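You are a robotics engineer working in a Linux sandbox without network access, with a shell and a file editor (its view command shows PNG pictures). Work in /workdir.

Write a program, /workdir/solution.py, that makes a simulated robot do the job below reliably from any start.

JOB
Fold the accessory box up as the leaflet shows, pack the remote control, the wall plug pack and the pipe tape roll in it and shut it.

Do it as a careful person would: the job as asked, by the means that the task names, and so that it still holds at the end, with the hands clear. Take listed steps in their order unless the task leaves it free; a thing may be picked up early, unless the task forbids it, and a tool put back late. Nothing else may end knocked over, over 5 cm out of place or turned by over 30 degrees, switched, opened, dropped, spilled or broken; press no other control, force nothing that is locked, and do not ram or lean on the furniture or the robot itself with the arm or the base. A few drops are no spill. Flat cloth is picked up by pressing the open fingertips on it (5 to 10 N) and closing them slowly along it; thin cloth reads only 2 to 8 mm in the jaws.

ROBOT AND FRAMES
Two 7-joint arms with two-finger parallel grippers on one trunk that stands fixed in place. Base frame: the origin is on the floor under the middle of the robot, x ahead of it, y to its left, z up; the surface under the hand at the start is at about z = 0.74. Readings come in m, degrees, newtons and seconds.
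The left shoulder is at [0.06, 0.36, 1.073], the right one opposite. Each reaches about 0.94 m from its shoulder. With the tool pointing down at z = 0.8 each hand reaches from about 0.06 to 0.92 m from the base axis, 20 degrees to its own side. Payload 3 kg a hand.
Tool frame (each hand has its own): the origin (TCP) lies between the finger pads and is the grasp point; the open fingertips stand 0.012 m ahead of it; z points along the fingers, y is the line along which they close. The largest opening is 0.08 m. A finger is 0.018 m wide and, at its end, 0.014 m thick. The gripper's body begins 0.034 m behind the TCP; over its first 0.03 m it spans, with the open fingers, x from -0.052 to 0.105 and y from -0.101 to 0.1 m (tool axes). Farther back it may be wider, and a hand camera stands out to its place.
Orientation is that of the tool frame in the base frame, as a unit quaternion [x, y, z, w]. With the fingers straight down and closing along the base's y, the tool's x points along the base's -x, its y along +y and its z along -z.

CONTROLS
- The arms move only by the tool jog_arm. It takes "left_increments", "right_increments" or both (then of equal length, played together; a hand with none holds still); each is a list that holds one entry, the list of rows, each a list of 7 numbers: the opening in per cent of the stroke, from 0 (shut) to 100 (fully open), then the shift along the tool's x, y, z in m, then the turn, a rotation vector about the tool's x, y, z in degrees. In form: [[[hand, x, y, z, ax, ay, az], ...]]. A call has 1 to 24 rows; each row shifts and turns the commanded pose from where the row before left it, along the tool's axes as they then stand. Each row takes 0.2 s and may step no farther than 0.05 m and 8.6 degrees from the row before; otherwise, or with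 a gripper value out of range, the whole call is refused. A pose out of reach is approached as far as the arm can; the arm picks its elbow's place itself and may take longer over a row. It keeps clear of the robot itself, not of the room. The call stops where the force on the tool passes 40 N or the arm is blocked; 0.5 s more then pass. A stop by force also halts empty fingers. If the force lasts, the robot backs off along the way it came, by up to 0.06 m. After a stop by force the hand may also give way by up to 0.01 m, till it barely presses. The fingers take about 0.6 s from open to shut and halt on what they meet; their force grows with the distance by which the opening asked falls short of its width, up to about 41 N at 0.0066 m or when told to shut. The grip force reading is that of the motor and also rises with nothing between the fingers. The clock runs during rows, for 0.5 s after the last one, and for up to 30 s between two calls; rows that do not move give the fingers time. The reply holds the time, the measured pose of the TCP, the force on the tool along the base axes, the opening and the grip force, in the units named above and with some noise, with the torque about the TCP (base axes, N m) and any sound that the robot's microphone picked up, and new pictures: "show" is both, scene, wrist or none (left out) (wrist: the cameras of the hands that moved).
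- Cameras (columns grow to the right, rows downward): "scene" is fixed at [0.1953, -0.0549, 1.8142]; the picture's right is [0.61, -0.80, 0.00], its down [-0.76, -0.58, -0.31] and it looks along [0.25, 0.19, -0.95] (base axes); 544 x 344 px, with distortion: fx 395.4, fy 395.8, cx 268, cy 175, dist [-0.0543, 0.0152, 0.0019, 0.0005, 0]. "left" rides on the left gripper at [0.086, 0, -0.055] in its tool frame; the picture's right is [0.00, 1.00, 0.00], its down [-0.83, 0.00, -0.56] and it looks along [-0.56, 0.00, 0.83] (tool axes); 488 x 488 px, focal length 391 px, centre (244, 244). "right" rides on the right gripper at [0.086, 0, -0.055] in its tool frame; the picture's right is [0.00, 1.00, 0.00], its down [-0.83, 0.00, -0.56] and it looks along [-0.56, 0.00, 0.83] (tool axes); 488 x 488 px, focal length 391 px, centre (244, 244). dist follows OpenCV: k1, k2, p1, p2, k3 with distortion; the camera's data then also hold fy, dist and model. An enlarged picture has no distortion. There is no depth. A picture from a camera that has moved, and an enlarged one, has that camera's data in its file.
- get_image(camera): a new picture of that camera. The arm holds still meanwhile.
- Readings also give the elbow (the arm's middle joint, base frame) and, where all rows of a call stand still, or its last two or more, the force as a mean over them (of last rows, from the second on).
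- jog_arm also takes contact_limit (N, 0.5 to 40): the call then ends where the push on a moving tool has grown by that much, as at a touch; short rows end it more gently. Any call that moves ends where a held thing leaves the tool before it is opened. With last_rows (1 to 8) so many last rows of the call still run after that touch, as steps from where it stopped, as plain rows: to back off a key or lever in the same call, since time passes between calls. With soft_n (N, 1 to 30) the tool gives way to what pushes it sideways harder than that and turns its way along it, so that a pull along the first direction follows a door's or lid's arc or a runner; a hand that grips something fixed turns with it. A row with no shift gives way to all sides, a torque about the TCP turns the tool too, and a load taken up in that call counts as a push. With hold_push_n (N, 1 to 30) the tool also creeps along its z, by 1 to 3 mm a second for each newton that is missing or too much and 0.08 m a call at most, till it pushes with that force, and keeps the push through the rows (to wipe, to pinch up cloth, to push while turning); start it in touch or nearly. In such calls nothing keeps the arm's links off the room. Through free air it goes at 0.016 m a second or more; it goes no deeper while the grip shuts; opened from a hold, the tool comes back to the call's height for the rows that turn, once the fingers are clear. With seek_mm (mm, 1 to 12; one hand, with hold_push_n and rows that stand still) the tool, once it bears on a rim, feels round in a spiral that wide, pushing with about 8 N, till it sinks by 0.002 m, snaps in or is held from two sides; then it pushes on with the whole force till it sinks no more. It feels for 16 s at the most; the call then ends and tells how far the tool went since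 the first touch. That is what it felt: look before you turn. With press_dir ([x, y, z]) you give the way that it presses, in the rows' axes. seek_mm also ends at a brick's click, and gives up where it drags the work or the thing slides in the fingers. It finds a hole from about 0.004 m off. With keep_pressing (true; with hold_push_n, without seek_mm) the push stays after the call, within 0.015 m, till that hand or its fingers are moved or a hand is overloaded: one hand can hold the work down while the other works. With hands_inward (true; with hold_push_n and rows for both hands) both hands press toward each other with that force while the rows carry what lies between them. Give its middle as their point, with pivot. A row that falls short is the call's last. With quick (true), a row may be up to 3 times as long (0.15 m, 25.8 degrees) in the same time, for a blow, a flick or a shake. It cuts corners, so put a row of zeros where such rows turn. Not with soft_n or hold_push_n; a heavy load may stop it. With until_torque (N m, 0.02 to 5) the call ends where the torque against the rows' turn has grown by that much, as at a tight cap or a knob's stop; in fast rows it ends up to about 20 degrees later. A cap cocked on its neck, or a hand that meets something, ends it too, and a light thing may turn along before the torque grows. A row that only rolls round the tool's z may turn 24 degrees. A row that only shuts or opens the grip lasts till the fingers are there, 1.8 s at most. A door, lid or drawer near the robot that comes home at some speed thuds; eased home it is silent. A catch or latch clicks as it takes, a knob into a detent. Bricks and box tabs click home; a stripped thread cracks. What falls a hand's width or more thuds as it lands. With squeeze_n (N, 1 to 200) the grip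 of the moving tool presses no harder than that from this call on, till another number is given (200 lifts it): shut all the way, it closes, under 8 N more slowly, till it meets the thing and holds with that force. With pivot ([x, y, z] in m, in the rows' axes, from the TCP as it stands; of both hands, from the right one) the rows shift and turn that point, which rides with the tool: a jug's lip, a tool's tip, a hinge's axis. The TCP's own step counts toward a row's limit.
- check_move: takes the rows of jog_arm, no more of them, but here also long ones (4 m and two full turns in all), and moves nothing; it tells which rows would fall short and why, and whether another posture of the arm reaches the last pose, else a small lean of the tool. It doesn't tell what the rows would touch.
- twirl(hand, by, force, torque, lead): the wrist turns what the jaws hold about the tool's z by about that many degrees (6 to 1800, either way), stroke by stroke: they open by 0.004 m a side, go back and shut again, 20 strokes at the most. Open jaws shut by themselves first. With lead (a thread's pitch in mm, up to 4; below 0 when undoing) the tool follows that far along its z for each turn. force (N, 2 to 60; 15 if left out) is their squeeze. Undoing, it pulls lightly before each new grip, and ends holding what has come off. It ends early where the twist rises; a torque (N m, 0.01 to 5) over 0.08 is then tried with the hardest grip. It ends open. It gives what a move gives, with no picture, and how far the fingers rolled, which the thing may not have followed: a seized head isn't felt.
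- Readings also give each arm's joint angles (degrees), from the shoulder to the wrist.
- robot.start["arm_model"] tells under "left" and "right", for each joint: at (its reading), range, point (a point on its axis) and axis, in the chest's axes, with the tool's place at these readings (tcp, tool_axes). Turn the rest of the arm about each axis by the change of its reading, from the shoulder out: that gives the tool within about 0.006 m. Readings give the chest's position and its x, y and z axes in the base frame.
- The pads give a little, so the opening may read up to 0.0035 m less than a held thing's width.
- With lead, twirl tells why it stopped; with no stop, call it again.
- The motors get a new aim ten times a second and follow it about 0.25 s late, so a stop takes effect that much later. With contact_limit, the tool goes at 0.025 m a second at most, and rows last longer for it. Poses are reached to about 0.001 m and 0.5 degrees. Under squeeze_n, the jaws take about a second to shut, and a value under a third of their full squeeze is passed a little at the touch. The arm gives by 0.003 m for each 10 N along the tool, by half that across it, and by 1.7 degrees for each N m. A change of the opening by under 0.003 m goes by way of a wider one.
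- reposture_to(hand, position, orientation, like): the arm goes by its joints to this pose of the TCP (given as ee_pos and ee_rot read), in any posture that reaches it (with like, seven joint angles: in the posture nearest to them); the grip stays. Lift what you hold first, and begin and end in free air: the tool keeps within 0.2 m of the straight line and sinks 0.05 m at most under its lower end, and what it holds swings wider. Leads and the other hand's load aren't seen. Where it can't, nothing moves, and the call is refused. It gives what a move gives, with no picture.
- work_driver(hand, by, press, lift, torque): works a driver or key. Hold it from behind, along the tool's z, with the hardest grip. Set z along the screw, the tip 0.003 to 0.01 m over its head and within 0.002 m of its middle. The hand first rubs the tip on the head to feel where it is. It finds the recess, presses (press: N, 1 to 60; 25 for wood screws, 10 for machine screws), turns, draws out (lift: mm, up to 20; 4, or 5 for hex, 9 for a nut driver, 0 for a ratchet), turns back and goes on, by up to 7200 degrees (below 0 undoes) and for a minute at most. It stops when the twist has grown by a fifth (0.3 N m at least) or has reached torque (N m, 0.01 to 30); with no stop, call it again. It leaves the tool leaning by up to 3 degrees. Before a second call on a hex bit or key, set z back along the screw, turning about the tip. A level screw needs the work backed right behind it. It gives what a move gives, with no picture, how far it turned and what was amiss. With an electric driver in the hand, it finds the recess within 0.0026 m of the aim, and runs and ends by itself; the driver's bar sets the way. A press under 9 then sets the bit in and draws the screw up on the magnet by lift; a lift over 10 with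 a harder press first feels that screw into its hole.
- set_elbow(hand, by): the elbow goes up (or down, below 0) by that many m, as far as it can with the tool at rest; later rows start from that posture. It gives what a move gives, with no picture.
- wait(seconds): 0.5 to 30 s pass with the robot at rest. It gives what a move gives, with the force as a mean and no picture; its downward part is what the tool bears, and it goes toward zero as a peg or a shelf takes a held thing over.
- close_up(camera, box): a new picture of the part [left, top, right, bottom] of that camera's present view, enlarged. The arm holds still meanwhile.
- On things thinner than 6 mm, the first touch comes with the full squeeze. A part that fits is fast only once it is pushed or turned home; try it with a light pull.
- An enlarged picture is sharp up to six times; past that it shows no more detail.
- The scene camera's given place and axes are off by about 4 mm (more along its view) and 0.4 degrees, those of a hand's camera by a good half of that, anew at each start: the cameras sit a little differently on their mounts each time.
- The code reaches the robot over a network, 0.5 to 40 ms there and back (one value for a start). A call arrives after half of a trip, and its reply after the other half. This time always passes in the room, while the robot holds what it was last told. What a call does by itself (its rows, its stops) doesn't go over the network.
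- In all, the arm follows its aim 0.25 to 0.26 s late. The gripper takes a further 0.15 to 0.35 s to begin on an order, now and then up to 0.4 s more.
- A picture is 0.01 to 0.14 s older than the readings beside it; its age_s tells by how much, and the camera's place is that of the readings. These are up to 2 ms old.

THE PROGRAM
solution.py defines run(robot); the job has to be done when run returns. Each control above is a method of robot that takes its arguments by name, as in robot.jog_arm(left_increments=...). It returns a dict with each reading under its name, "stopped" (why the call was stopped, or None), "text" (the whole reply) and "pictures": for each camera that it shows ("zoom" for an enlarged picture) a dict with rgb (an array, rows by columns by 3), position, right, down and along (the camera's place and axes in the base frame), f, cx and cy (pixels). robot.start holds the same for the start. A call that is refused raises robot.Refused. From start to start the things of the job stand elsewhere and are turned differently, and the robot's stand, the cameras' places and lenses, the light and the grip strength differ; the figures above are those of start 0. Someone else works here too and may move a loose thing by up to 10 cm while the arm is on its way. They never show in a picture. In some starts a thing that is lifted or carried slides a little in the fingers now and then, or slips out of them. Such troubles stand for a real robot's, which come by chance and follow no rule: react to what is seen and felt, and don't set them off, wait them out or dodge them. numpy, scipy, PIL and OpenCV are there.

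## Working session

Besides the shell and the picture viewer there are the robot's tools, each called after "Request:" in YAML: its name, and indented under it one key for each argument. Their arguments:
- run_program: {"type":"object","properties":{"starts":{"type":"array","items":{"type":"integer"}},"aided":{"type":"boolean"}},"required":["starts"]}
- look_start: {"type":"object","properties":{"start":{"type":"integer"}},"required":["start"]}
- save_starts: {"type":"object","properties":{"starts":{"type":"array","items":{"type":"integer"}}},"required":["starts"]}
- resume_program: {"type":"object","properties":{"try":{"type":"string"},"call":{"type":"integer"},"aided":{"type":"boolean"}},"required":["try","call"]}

Start 0 reads:
time: 0.0
left_ee_pos: [0.5647, 0.2749, 1.0406]
left_ee_rot: [0.0, 1.0, 0.0, 0.0]
left_ft_force: [0.7, -0.4, -0.3]
left_moment: [0.02, -0.02, 0.02]
left_gripper_width: 0.0799
left_grip_force: 0.0
left_joint angles: [4.5, -4.2, 4.9, 128.2, 0.4, 56.0, 9.2]
left_elbow: [0.1181, 0.3469, 1.3927]
right_ee_pos: [0.5742, -0.1636, 0.9934]
right_ee_rot: [0.0, 1.0, 0.0, 0.0]
right_ft_force: [0.5, 1.6, -0.8]
right_moment: [-0.02, 0.05, -0.01]
right_gripper_width: 0.0805
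right_grip_force: 0.0
right_joint angles: [15.3, 5.6, 5.7, 123.6, -0.7, 50.8, 21.4]
right_elbow: [0.1673, -0.3194, 1.3817]
chest position: [0.0, -0.0001, 1.073]
chest axes: [[1.0, -0.0002, 0.0], [0.0002, 1.0, 0.0], [0.0, 0.0, 1.0]]
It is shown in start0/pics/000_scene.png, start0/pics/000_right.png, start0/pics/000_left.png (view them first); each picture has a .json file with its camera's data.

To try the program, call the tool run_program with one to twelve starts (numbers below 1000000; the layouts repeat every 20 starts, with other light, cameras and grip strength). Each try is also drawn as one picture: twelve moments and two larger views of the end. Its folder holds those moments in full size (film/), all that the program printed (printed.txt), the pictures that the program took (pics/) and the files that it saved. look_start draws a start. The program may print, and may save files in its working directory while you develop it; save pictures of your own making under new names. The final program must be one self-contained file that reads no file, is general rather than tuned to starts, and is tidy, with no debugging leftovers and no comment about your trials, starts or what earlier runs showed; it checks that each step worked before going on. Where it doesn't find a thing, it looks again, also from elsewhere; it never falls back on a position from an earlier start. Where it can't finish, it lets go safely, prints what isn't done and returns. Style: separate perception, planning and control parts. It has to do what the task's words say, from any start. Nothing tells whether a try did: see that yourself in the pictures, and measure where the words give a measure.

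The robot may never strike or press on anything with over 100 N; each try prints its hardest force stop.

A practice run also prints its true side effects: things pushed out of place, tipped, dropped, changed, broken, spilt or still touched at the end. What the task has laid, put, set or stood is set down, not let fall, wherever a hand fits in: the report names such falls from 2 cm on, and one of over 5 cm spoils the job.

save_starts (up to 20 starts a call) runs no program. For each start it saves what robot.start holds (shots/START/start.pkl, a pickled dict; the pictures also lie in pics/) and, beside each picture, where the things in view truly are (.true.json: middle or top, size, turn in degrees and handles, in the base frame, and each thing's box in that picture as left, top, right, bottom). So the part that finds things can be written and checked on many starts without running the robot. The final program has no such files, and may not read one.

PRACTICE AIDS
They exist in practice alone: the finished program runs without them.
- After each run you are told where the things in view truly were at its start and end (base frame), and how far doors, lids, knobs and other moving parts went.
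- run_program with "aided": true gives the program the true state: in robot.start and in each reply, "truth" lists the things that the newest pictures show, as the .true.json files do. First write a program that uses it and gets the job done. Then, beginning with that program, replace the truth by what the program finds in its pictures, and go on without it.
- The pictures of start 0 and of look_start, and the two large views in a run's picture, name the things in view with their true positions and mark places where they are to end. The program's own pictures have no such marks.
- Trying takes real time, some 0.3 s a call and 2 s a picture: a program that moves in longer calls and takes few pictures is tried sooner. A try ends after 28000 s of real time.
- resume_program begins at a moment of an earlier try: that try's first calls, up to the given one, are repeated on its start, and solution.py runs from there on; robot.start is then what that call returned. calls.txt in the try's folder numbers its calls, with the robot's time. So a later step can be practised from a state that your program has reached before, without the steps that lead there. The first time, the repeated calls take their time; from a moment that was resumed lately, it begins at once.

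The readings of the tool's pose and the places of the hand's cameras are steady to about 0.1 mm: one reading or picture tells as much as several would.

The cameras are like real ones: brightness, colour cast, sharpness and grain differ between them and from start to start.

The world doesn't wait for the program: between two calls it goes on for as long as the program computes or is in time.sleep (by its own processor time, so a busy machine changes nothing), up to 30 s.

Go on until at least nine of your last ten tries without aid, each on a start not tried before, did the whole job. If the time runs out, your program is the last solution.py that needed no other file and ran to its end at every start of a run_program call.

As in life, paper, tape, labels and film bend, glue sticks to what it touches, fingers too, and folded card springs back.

```bash
cd /workdir; ls -laR . | head -50; for f in start0/pics/*.json; do echo $f; cat $f; echo; done; nproc; free -g; python3 -c "import sys; print(sys.version)"; pip list 2>/dev/null
```

```text
.:
total 16
drwxr-xr-x  4 agent agent 4096 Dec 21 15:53 .
drwxr-xr-x 22 root  root  4096 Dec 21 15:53 ..
drwxr-xr-x  2 agent agent 4096 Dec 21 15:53 pics
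drwxr-xr-x  3 agent agent 4096 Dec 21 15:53 start0

./pics:
total 8
drwxr-xr-x 2 agent agent 4096 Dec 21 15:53 .
drwxr-xr-x 4 agent agent 4096 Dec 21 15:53 ..

./start0:
total 12
drwxr-xr-x 3 agent agent 4096 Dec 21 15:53 .
drwxr-xr-x 4 agent agent 4096 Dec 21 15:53 ..
drwxr-xr-x 2 agent agent 4096 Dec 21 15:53 pics

./start0/pics:
total 808
drwxr-xr-x 2 agent agent   4096 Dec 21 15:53 .
drwxr-xr-x 3 agent agent   4096 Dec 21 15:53 ..
-rw-r--r-- 1 agent agent    196 Jan  1  1970 000_left.json
-rw-r--r-- 1 agent agent 256787 Jan  1  1970 000_left.png
-rw-r--r-- 1 agent agent    198 Jan  1  1970 000_right.json
-rw-r--r-- 1 agent agent 251411 Jan  1  1970 000_right.png
-rw-r--r-- 1 agent agent    277 Jan  1  1970 000_scene.json
-rw-r--r-- 1 agent agent 291573 Jan  1  1970 000_scene.png
start0/pics/000_left.json
{"position": [0.4795, 0.2752, 1.0955], "right": [-0.0004, 1.0, -0.0011], "down": [0.8268, 0.001, 0.5623], "along": [0.5623, -0.0006, -0.8268], "f": 391.2, "cx": 244.0, "cy": 244.0, "age_s": 0.071}
start0/pics/000_right.json
{"position": [0.4885, -0.1637, 1.0477], "right": [-0.0003, 1.0, -0.0008], "down": [0.8272, 0.0007, 0.5619], "along": [0.5619, -0.0006, -0.8272], "f": 391.2, "cx": 244.0, "cy": 244.0, "age_s": 0.089}
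start0/pics/000_scene.json
{"position": [0.1953, -0.0549, 1.8142], "right": [0.6055, -0.7959, 0.0], "down": [-0.7568, -0.5757, -0.3097], "along": [0.2464, 0.1875, -0.9508], "f": 395.4, "cx": 268.0, "cy": 175.0, "fy": 395.8, "dist": [-0.0543, 0.0152, 0.0019, 0.0005, 0], "model": "radial", "age_s": 0.079}
2
               total        used        free      shared  buff/cache   available
Mem:               3           0           3           0           0           3
Swap:              0           0           0
3.13.15 (main, Aug  5 2026, 12:25:43) [GCC 15.3.0]
```

View /workdir/start0/pics/000_scene.png

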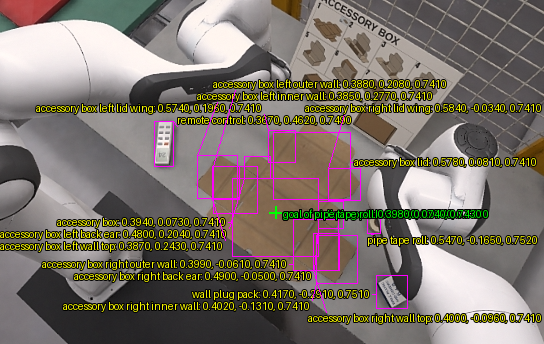

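View /workdir/start0/pics/000_right.png

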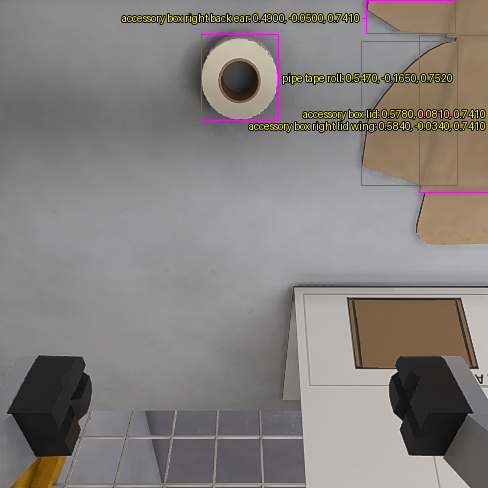

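View /workdir/start0/pics/000_left.png

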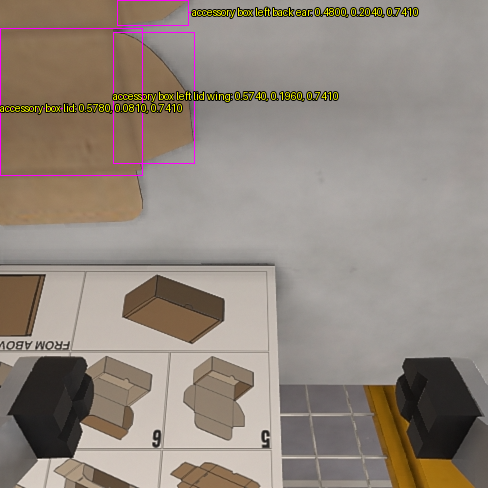

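Request:
save_starts:
  starts: [0,1,2,3,4,5,6,7,8,9,10,11,12,13,14,15,16,17,18,19]

```text
shots/0: start.pkl, pics/000_scene.true.json, pics/000_right.true.json, pics/000_left.true.json
shots/1: start.pkl, pics/000_scene.true.json, pics/000_right.true.json, pics/000_left.true.json
shots/2: start.pkl, pics/000_scene.true.json, pics/000_right.true.json, pics/000_left.true.json
shots/3: start.pkl, pics/000_scene.true.json, pics/000_right.true.json, pics/000_left.true.json
shots/4: start.pkl, pics/000_scene.true.json, pics/000_right.true.json, pics/000_left.true.json
shots/5: start.pkl, pics/000_scene.true.json, pics/000_right.true.json, pics/000_left.true.json
shots/6: start.pkl, pics/000_scene.true.json, pics/000_right.true.json, pics/000_left.true.json
shots/7: start.pkl, pics/000_scene.true.json, pics/000_right.true.json, pics/000_left.true.json
shots/8: start.pkl, pics/000_scene.true.json, pics/000_right.true.json, pics/000_left.true.json
shots/9: start.pkl, pics/000_scene.true.json, pics/000_right.true.json, pics/000_left.true.json
shots/10: start.pkl, pics/000_scene.true.json, pics/000_right.true.json, pics/000_left.true.json
shots/11: start.pkl, pics/000_scene.true.json, pics/000_right.true.json, pics/000_left.true.json
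shots/12: start.pkl, pics/000_scene.true.json, pics/000_right.true.json, pics/000_left.true.json
shots/13: start.pkl, pics/000_scene.true.json, pics/000_right.true.json, pics/000_left.true.json
shots/14: start.pkl, pics/000_scene.true.json, pics/000_right.true.json, pics/000_left.true.json
shots/15: start.pkl, pics/000_scene.true.json, pics/000_right.true.json, pics/000_left.true.json
shots/16: start.pkl, pics/000_scene.true.json, pics/000_right.true.json, pics/000_left.true.json
shots/17: start.pkl, pics/000_scene.true.json, pics/000_right.true.json, pics/000_left.true.json
shots/18: start.pkl, pics/000_scene.true.json, pics/000_right.true.json, pics/000_left.true.json
shots/19: start.pkl, pics/000_scene.true.json, pics/000_right.true.json, pics/000_left.true.json
```

```bash
cd /workdir; ls -R shots/0; python3 - <<'E'
import json,pickle
for c in ['scene','right','left']:
    t=json.load(open(f'shots/0/pics/000_{c}.true.json'))
    print(c)
    if isinstance(t,list):
        for x in t: print(x)
    else: print(json.dumps(t))
s=pickle.load(open('shots/0/start.pkl','rb'))
for k,v in s.items():
    if k!='pictures': print(k,v)
print({k:{kk:(vv if kk!='rgb' else vv.shape) for kk,vv in v.items()} for k,v in s['pictures'].items()})
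E
python3 -c "import numpy,scipy,cv2,PIL;print(numpy.__version__,scipy.__version__,cv2.__version__,PIL.__version__)"; python3 -c "import matplotlib"; python3 -c "import mujoco"
```

```text
shots/0:
pics
start.pkl

shots/0/pics:
000_left.json
000_left.png
000_left.true.json
000_right.json
000_right.png
000_right.true.json
000_scene.json
000_scene.png
000_scene.true.json
scene
{"time_s": 0.0, "things": [{"name": "accessory box", "centre": [0.394, 0.073, 0.741], "size": [0.206, 0.123, 0.003], "yaw": -88.0, "tilt": 0, "foot_top_z": [0.74, 0.743], "box": [232, 178, 318, 256]}, {"name": "remote control", "centre": [0.367, 0.462, 0.749], "size": [0.044, 0.135, 0.018], "yaw": 127.0, "tilt": 0, "foot_top_z": [0.74, 0.758], "box": [154, 121, 173, 166]}, {"name": "accessory box inside", "top": [0.398, 0.074, 0.743], "size": [0.162, 0.096], "yaw": -88.0}, {"name": "wall plug pack", "centre": [0.417, -0.291, 0.751], "size": [0.07, 0.045, 0.022], "yaw": 64.0, "tilt": 0, "foot_top_z": [0.74, 0.762], "box": [376, 275, 407, 308]}, {"name": "pipe tape roll", "centre": [0.547, -0.165, 0.752], "size": [0.052, 0.049, 0.025], "yaw": 112.0, "tilt": 0, "foot_top_z": [0.74, 0.765], "box": [367, 215, 380, 233]}, {"name": "accessory box right lid wing", "centre": [0.584, -0.034, 0.741], "handles": [[0.597, -0.056, 0.741]], "moves": "turns", "axis": [-1.0, -0.04, 0.0], "pivot": [0.58, -0.011, 0.741], "now": 0.0, "shut_open": [90.0, 0.0], "box": [328, 168, 360, 200]}, {"name": "accessory box right back ear", "centre": [0.49, -0.05, 0.741], "handles": [[0.487, -0.072, 0.741]], "moves": "turns", "axis": [-1.0, -0.04, 0.0], "pivot": [0.491, -0.023, 0.741], "now": 0.0, "shut_open": [90.0, 0.0], "box": [318, 201, 343, 228]}, {"name": "accessory box right inner wall", "centre": [0.402, -0.131, 0.741], "handles":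 [[0.403, -0.154, 0.741]], "moves": "turns", "axis": [-1.0, -0.04, 0.0], "pivot": [0.401, -0.099, 0.741], "now": 0.0, "shut_open": [90.0, 0.0], "box": [316, 235, 357, 283]}, {"name": "accessory box left lid wing", "centre": [0.574, 0.196, 0.741], "handles": [[0.586, 0.219, 0.741]], "moves": "turns", "axis": [1.0, 0.04, 0.0], "pivot": [0.572, 0.173, 0.741], "now": 0.0, "shut_open": [90.0, 0.0], "box": [268, 130, 295, 162]}, {"name": "accessory box right wall top", "centre": [0.4, -0.096, 0.741], "moves": "turns", "axis": [-1.0, -0.04, 0.0], "pivot": [0.4, -0.093, 0.741], "now": 0.0, "shut_open": [90.0, 0.0], "box": [313, 233, 339, 270]}, {"name": "accessory box left back ear", "centre": [0.48, 0.204, 0.741], "handles": [[0.475, 0.226, 0.741]], "moves": "turns", "axis": [1.0, 0.04, 0.0], "pivot": [0.483, 0.177, 0.741], "now": 0.0, "shut_open": [90.0, 0.0], "box": [244, 156, 270, 178]}, {"name": "accessory box right outer wall", "centre": [0.399, -0.061, 0.741], "moves": "turns", "axis": [-1.0, -0.04, 0.0], "pivot": [0.398, -0.03, 0.741], "now": 0.0, "shut_open": [90.0, 0.0], "box": [293, 219, 338, 270]}, {"name": "accessory box left inner wall", "centre": [0.385, 0.277, 0.741], "handles": [[0.384, 0.301, 0.741]], "moves": "turns", "axis": [1.0, 0.04, 0.0], "pivot": [0.387, 0.246, 0.741], "now": 0.0, "shut_open": [90.0, 0.0], "box": [197, 155, 237, 198]}, {"name": "accessory box left wall top", "centre": [0.387, 0.243, 0.741], "moves": "turns", "axis": [1.0, 0.04, 0.0], "pivot": [0.387, 0.24, 0.741], "now": 0.0, "shut_open": [90.0, 0.0], "box": [212, 166, 239, 199]}, {"name": "accessory box lid", "centre": [0.578, 0.081, 0.741], "moves": "turns", "axis": [0.04, -1.0, 0.0], "pivot": [0.518, 0.079, 0.741], "now": -0.0, "shut_open": [90.0, 0.0], "box": [273, 132, 350, 199]}, {"name":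 "accessory box left outer wall", "centre": [0.388, 0.208, 0.741], "moves": "turns", "axis": [1.0, 0.04, 0.0], "pivot": [0.389, 0.177, 0.741], "now": 0.0, "shut_open": [90.0, 0.0], "box": [213, 166, 257, 213]}]}
right
{"time_s": 0.0, "things": [{"name": "accessory box", "centre": [0.394, 0.073, 0.741], "size": [0.206, 0.123, 0.003], "yaw": -88.0, "tilt": 0, "foot_top_z": [0.74, 0.743]}, {"name": "remote control", "centre": [0.367, 0.462, 0.749], "size": [0.044, 0.135, 0.018], "yaw": 127.0, "tilt": 0, "foot_top_z": [0.74, 0.758]}, {"name": "accessory box inside", "top": [0.398, 0.074, 0.743], "size": [0.162, 0.096], "yaw": -88.0}, {"name": "wall plug pack", "centre": [0.417, -0.291, 0.751], "size": [0.07, 0.045, 0.022], "yaw": 64.0, "tilt": 0, "foot_top_z": [0.74, 0.762]}, {"name": "pipe tape roll", "centre": [0.547, -0.165, 0.752], "size": [0.052, 0.049, 0.025], "yaw": 112.0, "tilt": 0, "foot_top_z": [0.74, 0.765], "box": [201, 34, 278, 120]}, {"name": "accessory box right lid wing", "centre": [0.584, -0.034, 0.741], "handles": [[0.597, -0.056, 0.741]], "moves": "turns", "axis": [-1.0, -0.04, 0.0], "pivot": [0.58, -0.011, 0.741], "now": 0.0, "shut_open": [90.0, 0.0], "box": [361, 41, 457, 185]}, {"name": "accessory box right back ear", "centre": [0.49, -0.05, 0.741], "handles": [[0.487, -0.072, 0.741]], "moves": "turns", "axis": [-1.0, -0.04, 0.0], "pivot": [0.491, -0.023, 0.741], "now": 0.0, "shut_open": [90.0, 0.0], "box": [366, 0, 455, 33]}, {"name": "accessory box right inner wall", "centre": [0.402, -0.131, 0.741], "handles": [[0.403, -0.154, 0.741]], "moves": "turns", "axis": [-1.0, -0.04, 0.0], "pivot": [0.401, -0.099, 0.741], "now": 0.0, "shut_open": [90.0, 0.0]}, {"name": "accessory box left lid wing", "centre": [0.574, 0.196, 0.741], "handles": [[0.586, 0.219,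 0.741]], "moves": "turns", "axis": [1.0, 0.04, 0.0], "pivot": [0.572, 0.173, 0.741], "now": 0.0, "shut_open": [90.0, 0.0]}, {"name": "accessory box right wall top", "centre": [0.4, -0.096, 0.741], "moves": "turns", "axis": [-1.0, -0.04, 0.0], "pivot": [0.4, -0.093, 0.741], "now": 0.0, "shut_open": [90.0, 0.0]}, {"name": "accessory box left back ear", "centre": [0.48, 0.204, 0.741], "handles": [[0.475, 0.226, 0.741]], "moves": "turns", "axis": [1.0, 0.04, 0.0], "pivot": [0.483, 0.177, 0.741], "now": 0.0, "shut_open": [90.0, 0.0]}, {"name": "accessory box right outer wall", "centre": [0.399, -0.061, 0.741], "moves": "turns", "axis": [-1.0, -0.04, 0.0], "pivot": [0.398, -0.03, 0.741], "now": 0.0, "shut_open": [90.0, 0.0]}, {"name": "accessory box left inner wall", "centre": [0.385, 0.277, 0.741], "handles": [[0.384, 0.301, 0.741]], "moves": "turns", "axis": [1.0, 0.04, 0.0], "pivot": [0.387, 0.246, 0.741], "now": 0.0, "shut_open": [90.0, 0.0]}, {"name": "accessory box left wall top", "centre": [0.387, 0.243, 0.741], "moves": "turns", "axis": [1.0, 0.04, 0.0], "pivot": [0.387, 0.24, 0.741], "now": 0.0, "shut_open": [90.0, 0.0]}, {"name": "accessory box lid", "centre": [0.578, 0.081, 0.741], "moves": "turns", "axis": [0.04, -1.0, 0.0], "pivot": [0.518, 0.079, 0.741], "now": -0.0, "shut_open": [90.0, 0.0], "box": [419, 35, 488, 192]}, {"name": "accessory box left outer wall", "centre": [0.388, 0.208, 0.741], "moves": "turns", "axis": [1.0, 0.04, 0.0], "pivot": [0.389, 0.177, 0.741], "now": 0.0, "shut_open": [90.0, 0.0]}]}
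left
{"time_s": 0.0, "things": [{"name": "accessory box", "centre": [0.394, 0.073, 0.741], "size": [0.206, 0.123, 0.003], "yaw": -88.0, "tilt": 0, "foot_top_z": [0.74, 0.743]}, {"name": "remote control", "centre": [0.367, 0.462, 0.749], "size": [0.044, 0.135, 0.018], "yaw": 127.0, "tilt": 0, "foot_top_z": [0.74, 0.758]}, {"name": "accessory box inside", "top": [0.398, 0.074, 0.743], "size": [0.162, 0.096], "yaw": -88.0}, {"name": "wall plug pack", "centre": [0.417, -0.291, 0.751], "size": [0.07, 0.045, 0.022], "yaw": 64.0, "tilt": 0, "foot_top_z": [0.74, 0.762]}, {"name": "pipe tape roll", "centre": [0.547, -0.165, 0.752], "size": [0.052, 0.049, 0.025], "yaw": 112.0, "tilt": 0, "foot_top_z": [0.74, 0.765]}, {"name": "accessory box right lid wing", "centre": [0.584, -0.034, 0.741], "handles": [[0.597, -0.056, 0.741]], "moves": "turns", "axis": [-1.0, -0.04, 0.0], "pivot": [0.58, -0.011, 0.741], "now": 0.0, "shut_open": [90.0, 0.0]}, {"name": "accessory box right back ear", "centre": [0.49, -0.05, 0.741], "handles": [[0.487, -0.072, 0.741]], "moves": "turns", "axis": [-1.0, -0.04, 0.0], "pivot": [0.491, -0.023, 0.741], "now": 0.0, "shut_open": [90.0, 0.0]}, {"name": "accessory box right inner wall", "centre": [0.402, -0.131, 0.741], "handles": [[0.403, -0.154, 0.741]], "moves": "turns", "axis": [-1.0, -0.04, 0.0], "pivot": [0.401, -0.099, 0.741], "now": 0.0, "shut_open": [90.0, 0.0]}, {"name": "accessory box left lid wing", "centre": [0.574, 0.196, 0.741], "handles": [[0.586, 0.219, 0.741]], "moves": "turns", "axis": [1.0, 0.04, 0.0], "pivot": [0.572, 0.173, 0.741], "now": 0.0, "shut_open": [90.0, 0.0], "box": [113, 32, 194, 163]}, {"name": "accessory box right wall top", "centre": [0.4, -0.096, 0.741], "moves": "turns", "axis": [-1.0, -0.04, 0.0], "pivot": [0.4, -0.093, 0.741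], "now": 0.0, "shut_open": [90.0, 0.0]}, {"name": "accessory box left back ear", "centre": [0.48, 0.204, 0.741], "handles": [[0.475, 0.226, 0.741]], "moves": "turns", "axis": [1.0, 0.04, 0.0], "pivot": [0.483, 0.177, 0.741], "now": 0.0, "shut_open": [90.0, 0.0], "box": [117, 0, 188, 25]}, {"name": "accessory box right outer wall", "centre": [0.399, -0.061, 0.741], "moves": "turns", "axis": [-1.0, -0.04, 0.0], "pivot": [0.398, -0.03, 0.741], "now": 0.0, "shut_open": [90.0, 0.0]}, {"name": "accessory box left inner wall", "centre": [0.385, 0.277, 0.741], "handles": [[0.384, 0.301, 0.741]], "moves": "turns", "axis": [1.0, 0.04, 0.0], "pivot": [0.387, 0.246, 0.741], "now": 0.0, "shut_open": [90.0, 0.0]}, {"name": "accessory box left wall top", "centre": [0.387, 0.243, 0.741], "moves": "turns", "axis": [1.0, 0.04, 0.0], "pivot": [0.387, 0.24, 0.741], "now": 0.0, "shut_open": [90.0, 0.0]}, {"name": "accessory box lid", "centre": [0.578, 0.081, 0.741], "moves": "turns", "axis": [0.04, -1.0, 0.0], "pivot": [0.518, 0.079, 0.741], "now": -0.0, "shut_open": [90.0, 0.0], "box": [0, 28, 142, 175]}, {"name": "accessory box left outer wall", "centre": [0.388, 0.208, 0.741], "moves": "turns", "axis": [1.0, 0.04, 0.0], "pivot": [0.389, 0.177, 0.741], "now": 0.0, "shut_open": [90.0, 0.0]}]}
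stopped None
text time: 0.0
left_ee_pos: [0.5647, 0.2749, 1.0406]
left_ee_rot: [0.0, 1.0, 0.0, 0.0]
left_ft_force: [0.7, -0.4, -0.3]
left_moment: [0.02, -0.02, 0.02]
left_gripper_width: 0.0799
left_grip_force: 0.0
left_joint angles: [4.5, -4.2, 4.9, 128.2, 0.4, 56.0, 9.2]
left_elbow: [0.1181, 0.3469, 1.3927]
right_ee_pos: [0.5742, -0.1636, 0.9934]
right_ee_rot: [0.0, 1.0, 0.0, 0.0]
right_ft_force: [0.5, 1.6, -0.8]
right_moment: [-0.02, 0.05, -0.01]
right_gripper_width: 0.0805
right_grip_force: 0.0
right_joint angles: [15.3, 5.6, 5.7, 123.6, -0.7, 50.8, 21.4]
right_elbow: [0.1673, -0.3194, 1.3817]
chest position: [0.0, -0.0001, 1.073]
chest axes: [[1.0, -0.0002, 0.0], [0.0002, 1.0, 0.0], [0.0, 0.0, 1.0]]
time 0.0
left_ee_pos [0.5647, 0.2749, 1.0406]
left_ee_rot [0.0, 1.0, 0.0, 0.0]
left_ft_force [0.7, -0.4, -0.3]
left_moment [0.02, -0.02, 0.02]
left_gripper_width 0.0799
left_grip_force 0.0
left_joint angles [4.5, -4.2, 4.9, 128.2, 0.4, 56.0, 9.2]
left_elbow [0.1181, 0.3469, 1.3927]
right_ee_pos [0.5742, -0.1636, 0.9934]
right_ee_rot [0.0, 1.0, 0.0, 0.0]
right_ft_force [0.5, 1.6, -0.8]
right_moment [-0.02, 0.05, -0.01]
right_gripper_width 0.0805
right_grip_force 0.0
right_joint angles [15.3, 5.6, 5.7, 123.6, -0.7, 50.8, 21.4]
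right_elbow [0.1673, -0.3194, 1.3817]
chest position [0.0, -0.0001, 1.073]
chest axes [[1.0, -0.0002, 0.0], [0.0002, 1.0, 0.0], [0.0, 0.0, 1.0]]
arm_model {'left': {'at': [4.53, -4.18, 4.94, 128.2, 0.43, 55.96, 9.2], 'range': [[-164.0, 164.0], [-99.0, 99.0], [-164.0, 164.0], [6.0, 174.0], [-164.0, 164.0], [-33.0, 179.0], [-209.0, 119.0]], 'point': [[0.06, 0.36, 0.0], [0.06, 0.36, 0.0], [0.0371, 0.3618, 0.3152], [0.1182, 0.3483, 0.3211], [0.4778, 0.2893, 0.1746], [0.4778, 0.2893, 0.1746], [0.5647, 0.2752, 0.0676]], 'axis': [[0.0, 0.0, -1.0], [0.0789, 0.9969, 0.0], [0.0726, -0.0057, -0.9973], [0.1642, 0.9864, 0.0063], [-0.818, 0.1327, 0.5597], [0.1601, 0.9871, 0.0001], [-0.0001, 0.0, 1.0]], 'slides': [False, False, False, False, False, False, False], 'tcp': [0.5647, 0.2752, -0.0324], 'tool_axes': [[-1.0, 0.0001, -0.0001], [0.0001, 1.0, 0.0], [0.0001, 0.0, -1.0]]}, 'right': {'at': [15.29, 5.61, 5.71, 123.65, -0.72, 50.78, 21.44], 'range': [[-164.0, 164.0], [-99.0, 99.0], [-164.0, 164.0], [6.0, 174.0], [-164.0, 164.0], [-33.0, 179.0], [-209.0, 119.0]], 'point': [[0.06, -0.36, 0.0], [0.06, -0.36, 0.0], [0.0898, -0.3519, 0.3145], [0.1664, -0.3224, 0.3065], [0.4923, -0.1957, 0.1275], [0.4923, -0.1957, 0.1275], [0.5742, -0.1635, 0.0205]], 'axis': [[0.0, 0.0, 1.0], [-0.2636, 0.9646, 0.0], [0.0943, 0.0258, 0.9952], [-0.3578, 0.9337, 0.0097], [0.7211, 0.283, -0.6324], [-0.3652, 0.9309, 0.0], [-0.0001, 0.0, -1.0]], 'slides': [False, False, False, False, False, False, False], 'tcp': [0.5742, -0.1635, -0.0795], 'tool_axes': [[-1.0, 0.0003, 0.0001], [0.0003, 1.0, 0.0], [-0.0001, 0.0, -1.0]]}}
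{'scene': {'position': array([ 0.1953, -0.0549,  1.8142]), 'right': array([ 0.6055, -0.7959,  0.    ]), 'down': array([-0.7568, -0.5757, -0.3097]), 'along': array([ 0.2464,  0.1875, -0.9508]), 'f': 395.4, 'cx': 268.0, 'cy': 175.0, 'fy': 395.8, 'dist': array([-0.0543,  0.0152,  0.0019,  0.0005,  0.    ]), 'model': 'radial', 'age_s': 0.079, 'rgb': (344, 544, 3)}, 'right': {'position': array([ 0.4885, -0.1637,  1.0477]), 'right': array([-3.e-04,  1.e+00, -8.e-04]), 'down': array([8.272e-01, 7.000e-04, 5.619e-01]), 'along': array([ 5.619e-01, -6.000e-04, -8.272e-01]), 'f': 391.2, 'cx': 244.0, 'cy': 244.0, 'age_s': 0.089, 'rgb': (488, 488, 3)}, 'left': {'position': array([0.4795, 0.2752, 1.0955]), 'right': array([-4.0e-04,  1.0e+00, -1.1e-03]), 'down': array([0.8268, 0.001 , 0.5623]), 'along': array([ 5.623e-01, -6.000e-04, -8.268e-01]), 'f': 391.2, 'cx': 244.0, 'cy': 244.0, 'age_s': 0.071, 'rgb': (488, 488, 3)}}
2.3.5 1.16.1 4.12.0 12.3.0Traceback (most recent call last):
  File "<string>", line 1, in <module>
    import matplotlib
ModuleNotFoundError: No module named 'matplotlib'
```

```bash
cd /workdir; python3 - <<'E'
from PIL import Image
W=Image.new('RGB',(544*3,344*4))
for i in range(12):
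    W.paste(Image.open(f'shots/{i}/pics/000_scene.png'),((i%3)*544,(i//3)*344))
W.save('pics/m1.png')
W=Image.new('RGB',(544*3,344*3))
for i in range(12,20):
    W.paste(Image.open(f'shots/{i}/pics/000_scene.png'),(((i-12)%3)*544,((i-12)//3)*344))
W.save('pics/m2.png')
E
```

```text
(no output)
```

View /workdir/pics/m1.png

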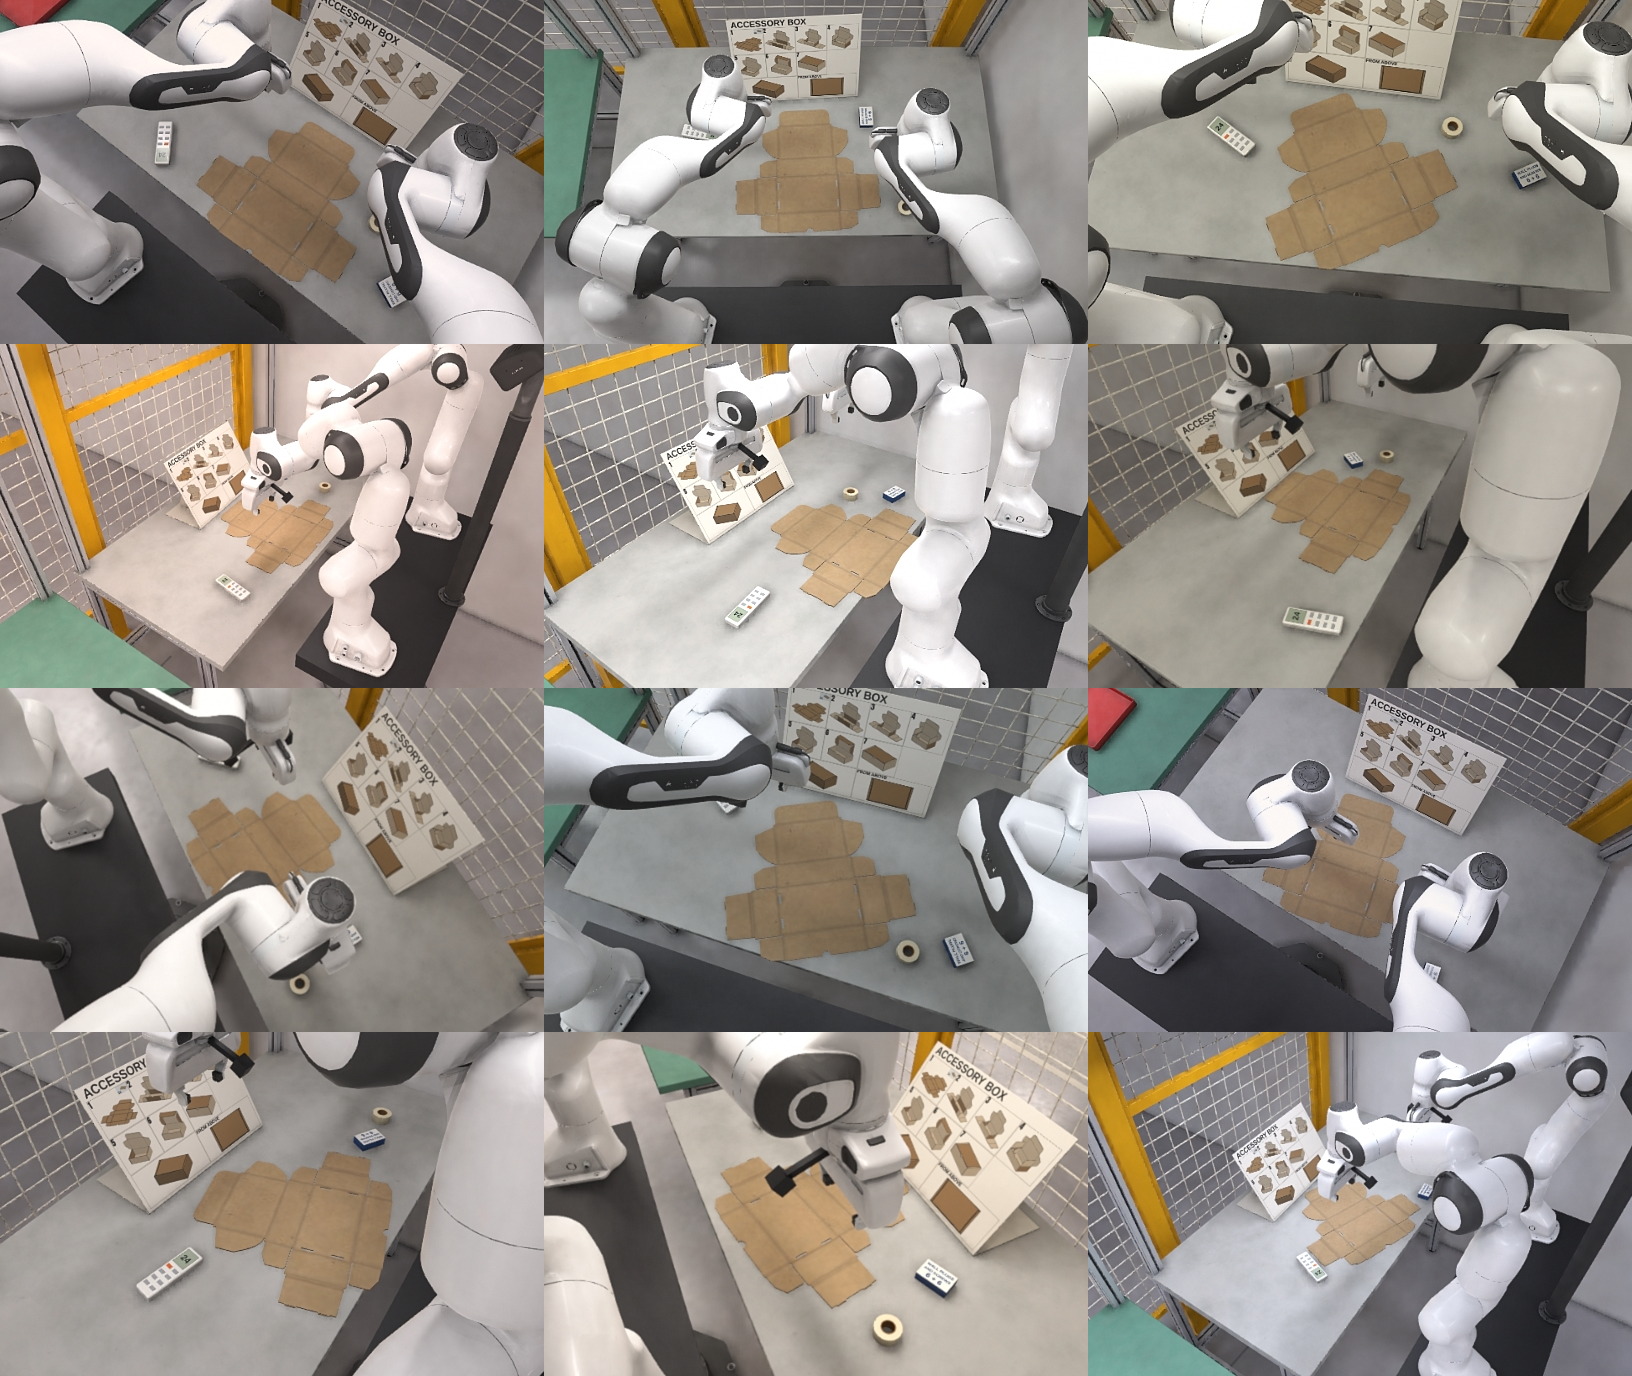

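View /workdir/pics/m2.png

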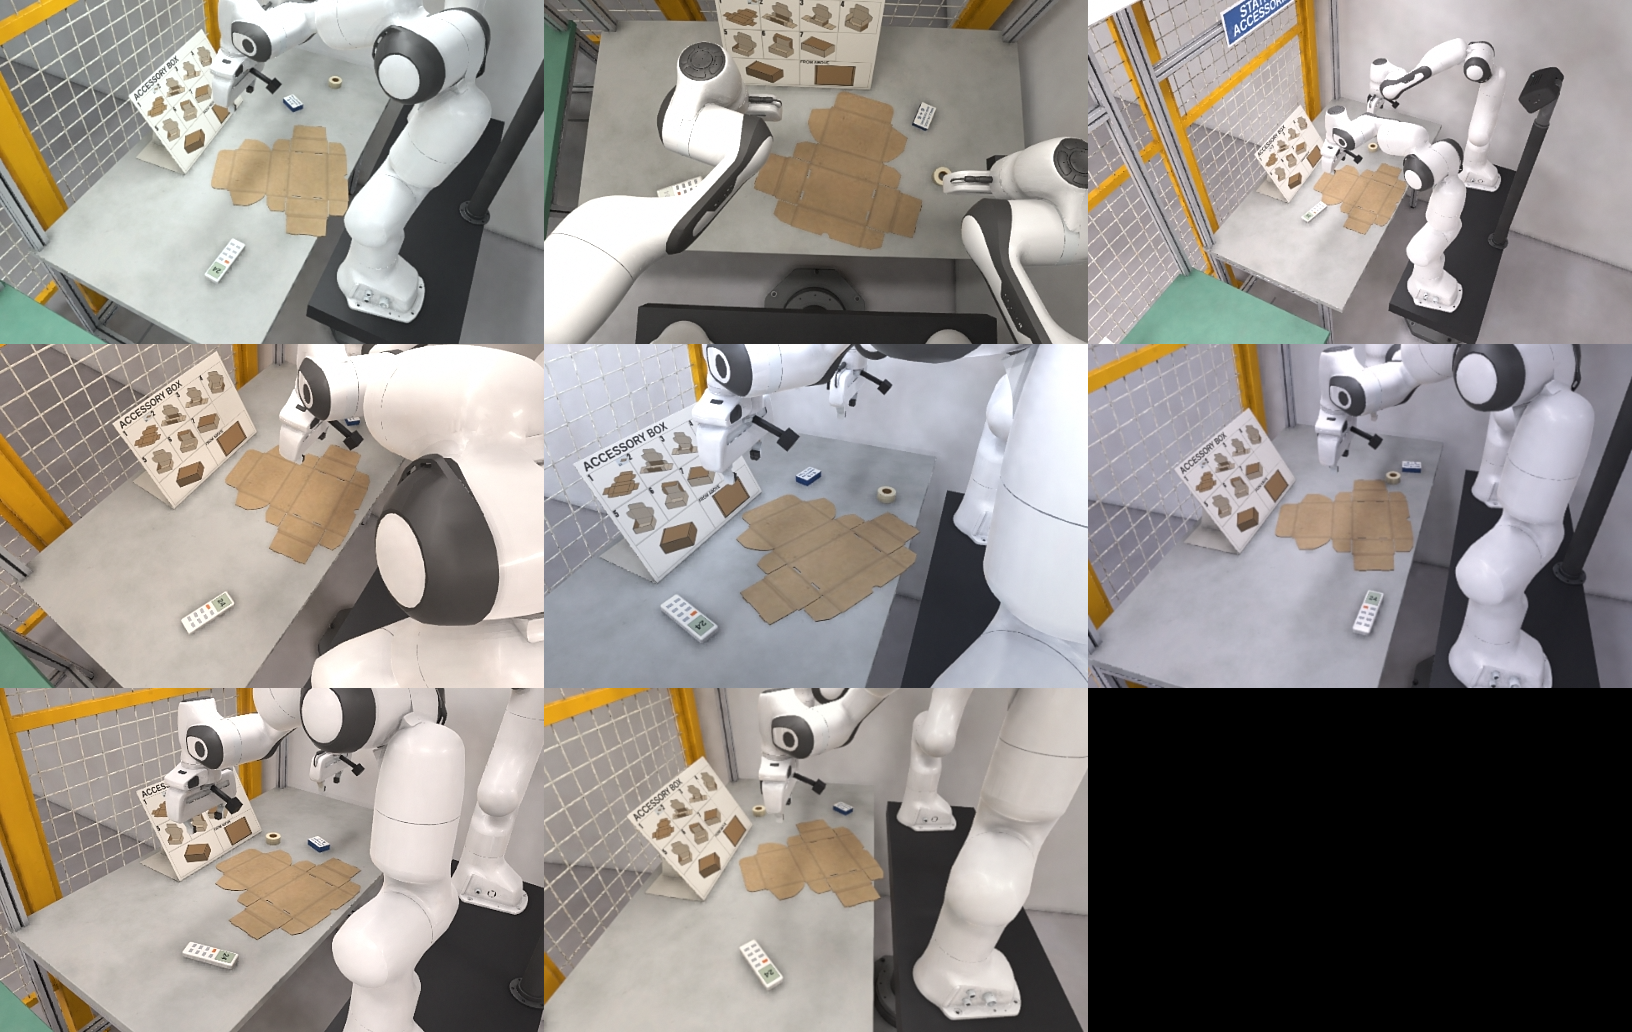

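```bash
cd /workdir; python3 -c "import mujoco; print(mujoco.__version__)"; python3 - <<'E'
import json,pickle,numpy as np
np.set_printoptions(precision=3,suppress=True,linewidth=200)
for i in range(20):
    T={}
    for c in ['scene','right','left']:
        for x in json.load(open(f'shots/{i}/pics/000_{c}.true.json'))['things']: T[x['name']]=x
    s=pickle.load(open(f'shots/{i}/start.pkl','rb'))
    b=T['accessory box']
    print(i,'box',b['centre'],b['size'],b['yaw'],'inside',T['accessory box inside']['size'], 'L',s['left_ee_pos'],'R',s['right_ee_pos'],s['chest position'])
    for n in ['remote control','wall plug pack','pipe tape roll']:
        if n in T: print('     ',n,T[n]['centre'],T[n]['size'],T[n]['yaw'])
    if i==0: names=set(T)
    print('     extra',set(T)-names)
E
```

```text
3.10.0
0 box [0.394, 0.073, 0.741] [0.206, 0.123, 0.003] -88.0 inside [0.162, 0.096] L [0.5647, 0.2749, 1.0406] R [0.5742, -0.1636, 0.9934] [0.0, -0.0001, 1.073]
      remote control [0.367, 0.462, 0.749] [0.044, 0.135, 0.018] 127.0
      wall plug pack [0.417, -0.291, 0.751] [0.07, 0.045, 0.022] 64.0
      pipe tape roll [0.547, -0.165, 0.752] [0.052, 0.049, 0.025] 112.0
     extra set()
1 box [0.458, -0.015, 0.741] [0.206, 0.123, 0.003] -87.0 inside [0.162, 0.096] L [0.6196, 0.1853, 0.9933] R [0.5023, -0.2724, 1.0495] [0.0, 0.0, 1.0731]
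      remote control [0.672, 0.346, 0.749] [0.044, 0.135, 0.018] 169.0
      wall plug pack [0.729, -0.217, 0.751] [0.07, 0.045, 0.022] 1.0
      pipe tape roll [0.408, -0.331, 0.752] [0.052, 0.049, 0.025] 105.0
     extra {'accessory box tuck flap', 'accessory box back wall'}
2 box [0.386, 0.0, 0.741] [0.206, 0.123, 0.003] -62.0 inside [0.162, 0.096] L [0.5757, 0.215, 1.0646] R [0.4978, -0.3208, 1.0087] [0.0002, 0.0001, 1.0731]
      remote control [0.53, 0.352, 0.749] [0.044, 0.135, 0.018] -32.0
      wall plug pack [0.491, -0.41, 0.751] [0.07, 0.045, 0.022] -62.0
      pipe tape roll [0.603, -0.213, 0.752] [0.052, 0.049, 0.025] -113.0
     extra {'leaflet', 'accessory box tuck flap', 'accessory box back wall', 'accessory box right front ear'}
3 box [0.47, 0.021, 0.741] [0.206, 0.123, 0.003] -90.0 inside [0.162, 0.096] L [0.4861, 0.1866, 0.9805] R [0.528, -0.2409, 1.0007] [-0.0002, 0.0002, 1.0728]
      remote control [0.48, 0.391, 0.749] [0.044, 0.135, 0.018] -99.0
      wall plug pack [0.726, -0.282, 0.751] [0.07, 0.045, 0.022] -122.0
      pipe tape roll [0.503, -0.321, 0.752] [0.052, 0.049, 0.025] 91.0
     extra {'accessory box left front ear', 'accessory box back wall'}
4 box [0.356, 0.072, 0.741] [0.206, 0.123, 0.003] -93.0 inside [0.162, 0.096] L [0.6241, 0.2987, 1.024] R [0.5655, -0.1437, 1.0481] [0.0001, -0.0001, 1.0731]
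      remote control [0.491, 0.435, 0.749] [0.044, 0.135, 0.018] 2.0
      wall plug pack [0.409, -0.247, 0.751] [0.07, 0.045, 0.022] 77.0
      pipe tape roll [0.534, -0.16, 0.752] [0.052, 0.049, 0.025] -155.0
     extra {'accessory box tuck flap', 'leaflet'}
5 box [0.447, -0.026, 0.741] [0.206, 0.123, 0.003] -91.0 inside [0.162, 0.096] L [0.5894, 0.1687, 1.0504] R [0.5307, -0.3081, 1.0141] [0.0001, -0.0001, 1.073]
      remote control [0.367, 0.353, 0.749] [0.044, 0.135, 0.018] -74.0
      wall plug pack [0.587, -0.264, 0.751] [0.07, 0.045, 0.022] 143.0
      pipe tape roll [0.488, -0.338, 0.752] [0.052, 0.049, 0.025] 22.0
     extra {'accessory box right front ear'}
6 box [0.413, -0.012, 0.741] [0.206, 0.123, 0.003] -82.0 inside [0.162, 0.096] L [0.5499, 0.1081, 1.0334] R [0.4537, -0.2756, 0.9838] [0.0001, 0.0, 1.073]
      remote control [0.498, 0.349, 0.749] [0.044, 0.135, 0.018] 45.0
      wall plug pack [0.567, -0.33, 0.751] [0.07, 0.045, 0.022] -175.0
      pipe tape roll [0.397, -0.373, 0.752] [0.052, 0.049, 0.025] -145.0
     extra {'accessory box tuck flap', 'accessory box back wall'}
7 box [0.379, -0.05, 0.741] [0.206, 0.123, 0.003] -65.0 inside [0.162, 0.096] L [0.5012, 0.1164, 1.0489] R [0.4802, -0.3709, 1.054] [-0.0, 0.0001, 1.073]
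      remote control [0.603, 0.314, 0.749] [0.044, 0.135, 0.018] -34.0
      wall plug pack [0.372, -0.399, 0.751] [0.07, 0.045, 0.022] 35.0
      pipe tape roll [0.331, -0.284, 0.752] [0.052, 0.049, 0.025] -143.0
     extra {'accessory box tuck flap', 'accessory box back wall'}
8 box [0.419, -0.009, 0.741] [0.206, 0.123, 0.003] -77.0 inside [0.162, 0.096] L [0.4798, 0.0704, 1.0332] R [0.4851, -0.295, 1.0513] [-0.0001, -0.0, 1.0729]
      remote control [0.556, 0.234, 0.749] [0.044, 0.135, 0.018] 84.0
      wall plug pack [0.329, -0.373, 0.751] [0.07, 0.045, 0.022] 11.0
      pipe tape roll [0.525, -0.327, 0.752] [0.052, 0.049, 0.025] -32.0
     extra {'accessory box front wall', 'accessory box back wall', 'accessory box left front ear'}
9 box [0.358, -0.009, 0.741] [0.206, 0.123, 0.003] -73.0 inside [0.162, 0.096] L [0.5957, 0.1009, 1.0547] R [0.4987, -0.3321, 1.0589] [0.0, -0.0001, 1.0728]
      remote control [0.554, 0.298, 0.749] [0.044, 0.135, 0.018] 169.0
      wall plug pack [0.406, -0.313, 0.751] [0.07, 0.045, 0.022] 60.0
      pipe tape roll [0.422, -0.431, 0.752] [0.052, 0.049, 0.025] 103.0
     extra {'accessory box tuck flap', 'accessory box back wall', 'leaflet'}
10 box [0.432, -0.058, 0.741] [0.206, 0.123, 0.003] -80.0 inside [0.162, 0.096] L [0.5462, 0.1403, 1.0564] R [0.4244, -0.297, 1.0377] [0.0, 0.0, 1.073]
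      remote control [0.551, 0.322, 0.749] [0.044, 0.135, 0.018] -83.0
      wall plug pack [0.634, -0.331, 0.751] [0.07, 0.045, 0.022] -69.0
      pipe tape roll [0.486, -0.386, 0.752] [0.052, 0.049, 0.025] 104.0
     extra {'accessory box right front ear'}
11 box [0.539, 0.0, 0.741] [0.206, 0.123, 0.003] -109.0 inside [0.162, 0.096] L [0.5207, 0.1787, 1.0785] R [0.4814, -0.2699, 1.0577] [0.0, -0.0, 1.0729]
      remote control [0.595, 0.271, 0.749] [0.044, 0.135, 0.018] 70.0
      wall plug pack [0.431, -0.297, 0.751] [0.07, 0.045, 0.022] -86.0
      pipe tape roll [0.754, -0.243, 0.752] [0.052, 0.049, 0.025] 87.0
     extra {'accessory box front wall', 'accessory box left front ear', 'accessory box right front ear'}
12 box [0.34, 0.083, 0.741] [0.206, 0.123, 0.003] -68.0 inside [0.162, 0.096] L [0.5003, 0.2049, 1.0691] R [0.5858, -0.1728, 1.043] [0.0, 0.0, 1.0731]
      remote control [0.408, 0.48, 0.749] [0.044, 0.135, 0.018] -4.0
      wall plug pack [0.531, -0.218, 0.751] [0.07, 0.045, 0.022] 147.0
      pipe tape roll [0.439, -0.414, 0.752] [0.052, 0.049, 0.025] -169.0
     extra {'accessory box tuck flap', 'accessory box back wall', 'leaflet'}
13 box [0.491, -0.05, 0.741] [0.206, 0.123, 0.003] -106.0 inside [0.162, 0.096] L [0.6204, 0.19, 1.0225] R [0.4733, -0.3238, 1.0742] [0.0001, 0.0001, 1.073]
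      remote control [0.487, 0.396, 0.749] [0.044, 0.135, 0.018] 20.0
      wall plug pack [0.726, -0.296, 0.751] [0.07, 0.045, 0.022] 158.0
      pipe tape roll [0.549, -0.344, 0.752] [0.052, 0.049, 0.025] 45.0
     extra {'accessory box left front ear', 'leaflet'}
14 box [0.451, -0.011, 0.741] [0.206, 0.123, 0.003] -89.0 inside [0.162, 0.096] L [0.5454, 0.1723, 1.0761] R [0.578, -0.3272, 1.0073] [0.0001, 0.0002, 1.0731]
      remote control [0.662, 0.21, 0.749] [0.044, 0.135, 0.018] -15.0
      wall plug pack [0.474, -0.368, 0.751] [0.07, 0.045, 0.022] 123.0
      pipe tape roll [0.598, -0.326, 0.752] [0.052, 0.049, 0.025] 29.0
     extra {'accessory box back wall'}
15 box [0.419, -0.085, 0.741] [0.206, 0.123, 0.003] -82.0 inside [0.162, 0.096] L [0.4091, 0.0348, 1.061] R [0.4777, -0.2848, 0.9732] [0.0, 0.0001, 1.073]
      remote control [0.452, 0.399, 0.749] [0.044, 0.135, 0.018] 161.0
      wall plug pack [0.516, -0.469, 0.751] [0.07, 0.045, 0.022] -43.0
      pipe tape roll [0.591, -0.316, 0.752] [0.052, 0.049, 0.025] -72.0
     extra {'accessory box back wall', 'accessory box right front ear'}
16 box [0.367, -0.085, 0.741] [0.206, 0.123, 0.003] -119.0 inside [0.162, 0.096] L [0.5233, 0.0316, 1.0246] R [0.4503, -0.3785, 0.996] [0.0002, 0.0, 1.073]
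      remote control [0.588, 0.195, 0.749] [0.044, 0.135, 0.018] 72.0
      wall plug pack [0.569, -0.401, 0.751] [0.07, 0.045, 0.022] -106.0
      pipe tape roll [0.322, -0.385, 0.752] [0.052, 0.049, 0.025] 163.0
     extra {'accessory box left front ear', 'accessory box back wall'}
17 box [0.43, -0.092, 0.741] [0.206, 0.123, 0.003] -74.0 inside [0.162, 0.096] L [0.4815, 0.0594, 1.0331] R [0.4769, -0.341, 1.0014] [-0.0002, 0.0001, 1.073]
      remote control [0.34, 0.291, 0.749] [0.044, 0.135, 0.018] 178.0
      wall plug pack [0.362, -0.438, 0.751] [0.07, 0.045, 0.022] 10.0
      pipe tape roll [0.412, -0.34, 0.752] [0.052, 0.049, 0.025] 91.0
     extra {'accessory box back wall', 'accessory box right front ear'}
18 box [0.469, -0.015, 0.741] [0.206, 0.123, 0.003] -98.0 inside [0.162, 0.096] L [0.5953, 0.2292, 1.0385] R [0.5395, -0.2756, 0.9897] [-0.0, 0.0001, 1.073]
      remote control [0.497, 0.345, 0.749] [0.044, 0.135, 0.018] 107.0
      wall plug pack [0.572, -0.291, 0.751] [0.07, 0.045, 0.022] -22.0
      pipe tape roll [0.721, -0.224, 0.752] [0.052, 0.049, 0.025] -123.0
     extra {'accessory box right front ear'}
19 box [0.36, -0.066, 0.741] [0.206, 0.123, 0.003] -62.0 inside [0.162, 0.096] L [0.4797, 0.0724, 0.9852] R [0.4956, -0.2934, 1.0228] [0.0001, 0.0001, 1.0728]
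      remote control [0.48, 0.384, 0.749] [0.044, 0.135, 0.018] 45.0
      wall plug pack [0.348, -0.383, 0.751] [0.07, 0.045, 0.022] 142.0
      pipe tape roll [0.681, -0.311, 0.752] [0.052, 0.049, 0.025] 24.0
     extra {'accessory box tuck flap', 'accessory box back wall'}
```

```bash
cd /workdir; cat > solution.py <<'E'
import numpy as np
from PIL import Image
from scipy.spatial.transform import Rotation as R

def save(r,name,cam):
    Image.fromarray(r['pictures'][cam]['rgb']).save(name+'.png')

def run(robot):
    r=robot.reposture_to(hand='left',position=[0.45,0.40,1.10],orientation=[0,1,0,0])
    print(r['text'])
    r=robot.reposture_to(hand='right',position=[0.45,-0.40,1.10],orientation=[0,1,0,0])
    r=robot.get_image(camera='scene')
    print(r['pictures'].keys())
    for n,b in enumerate([[180,0,330,100],[180,0,260,55],[250,0,330,55],[180,40,260,100],[250,40,330,100],[180,100,345,240],[180,160,260,240],[260,160,345,240],[210,105,315,170]]):
        r=robot.close_up(camera='scene',box=b)
        print(r['text'], r['pictures']['zoom']['rgb'].shape)
E
```

```text
(no output)
```

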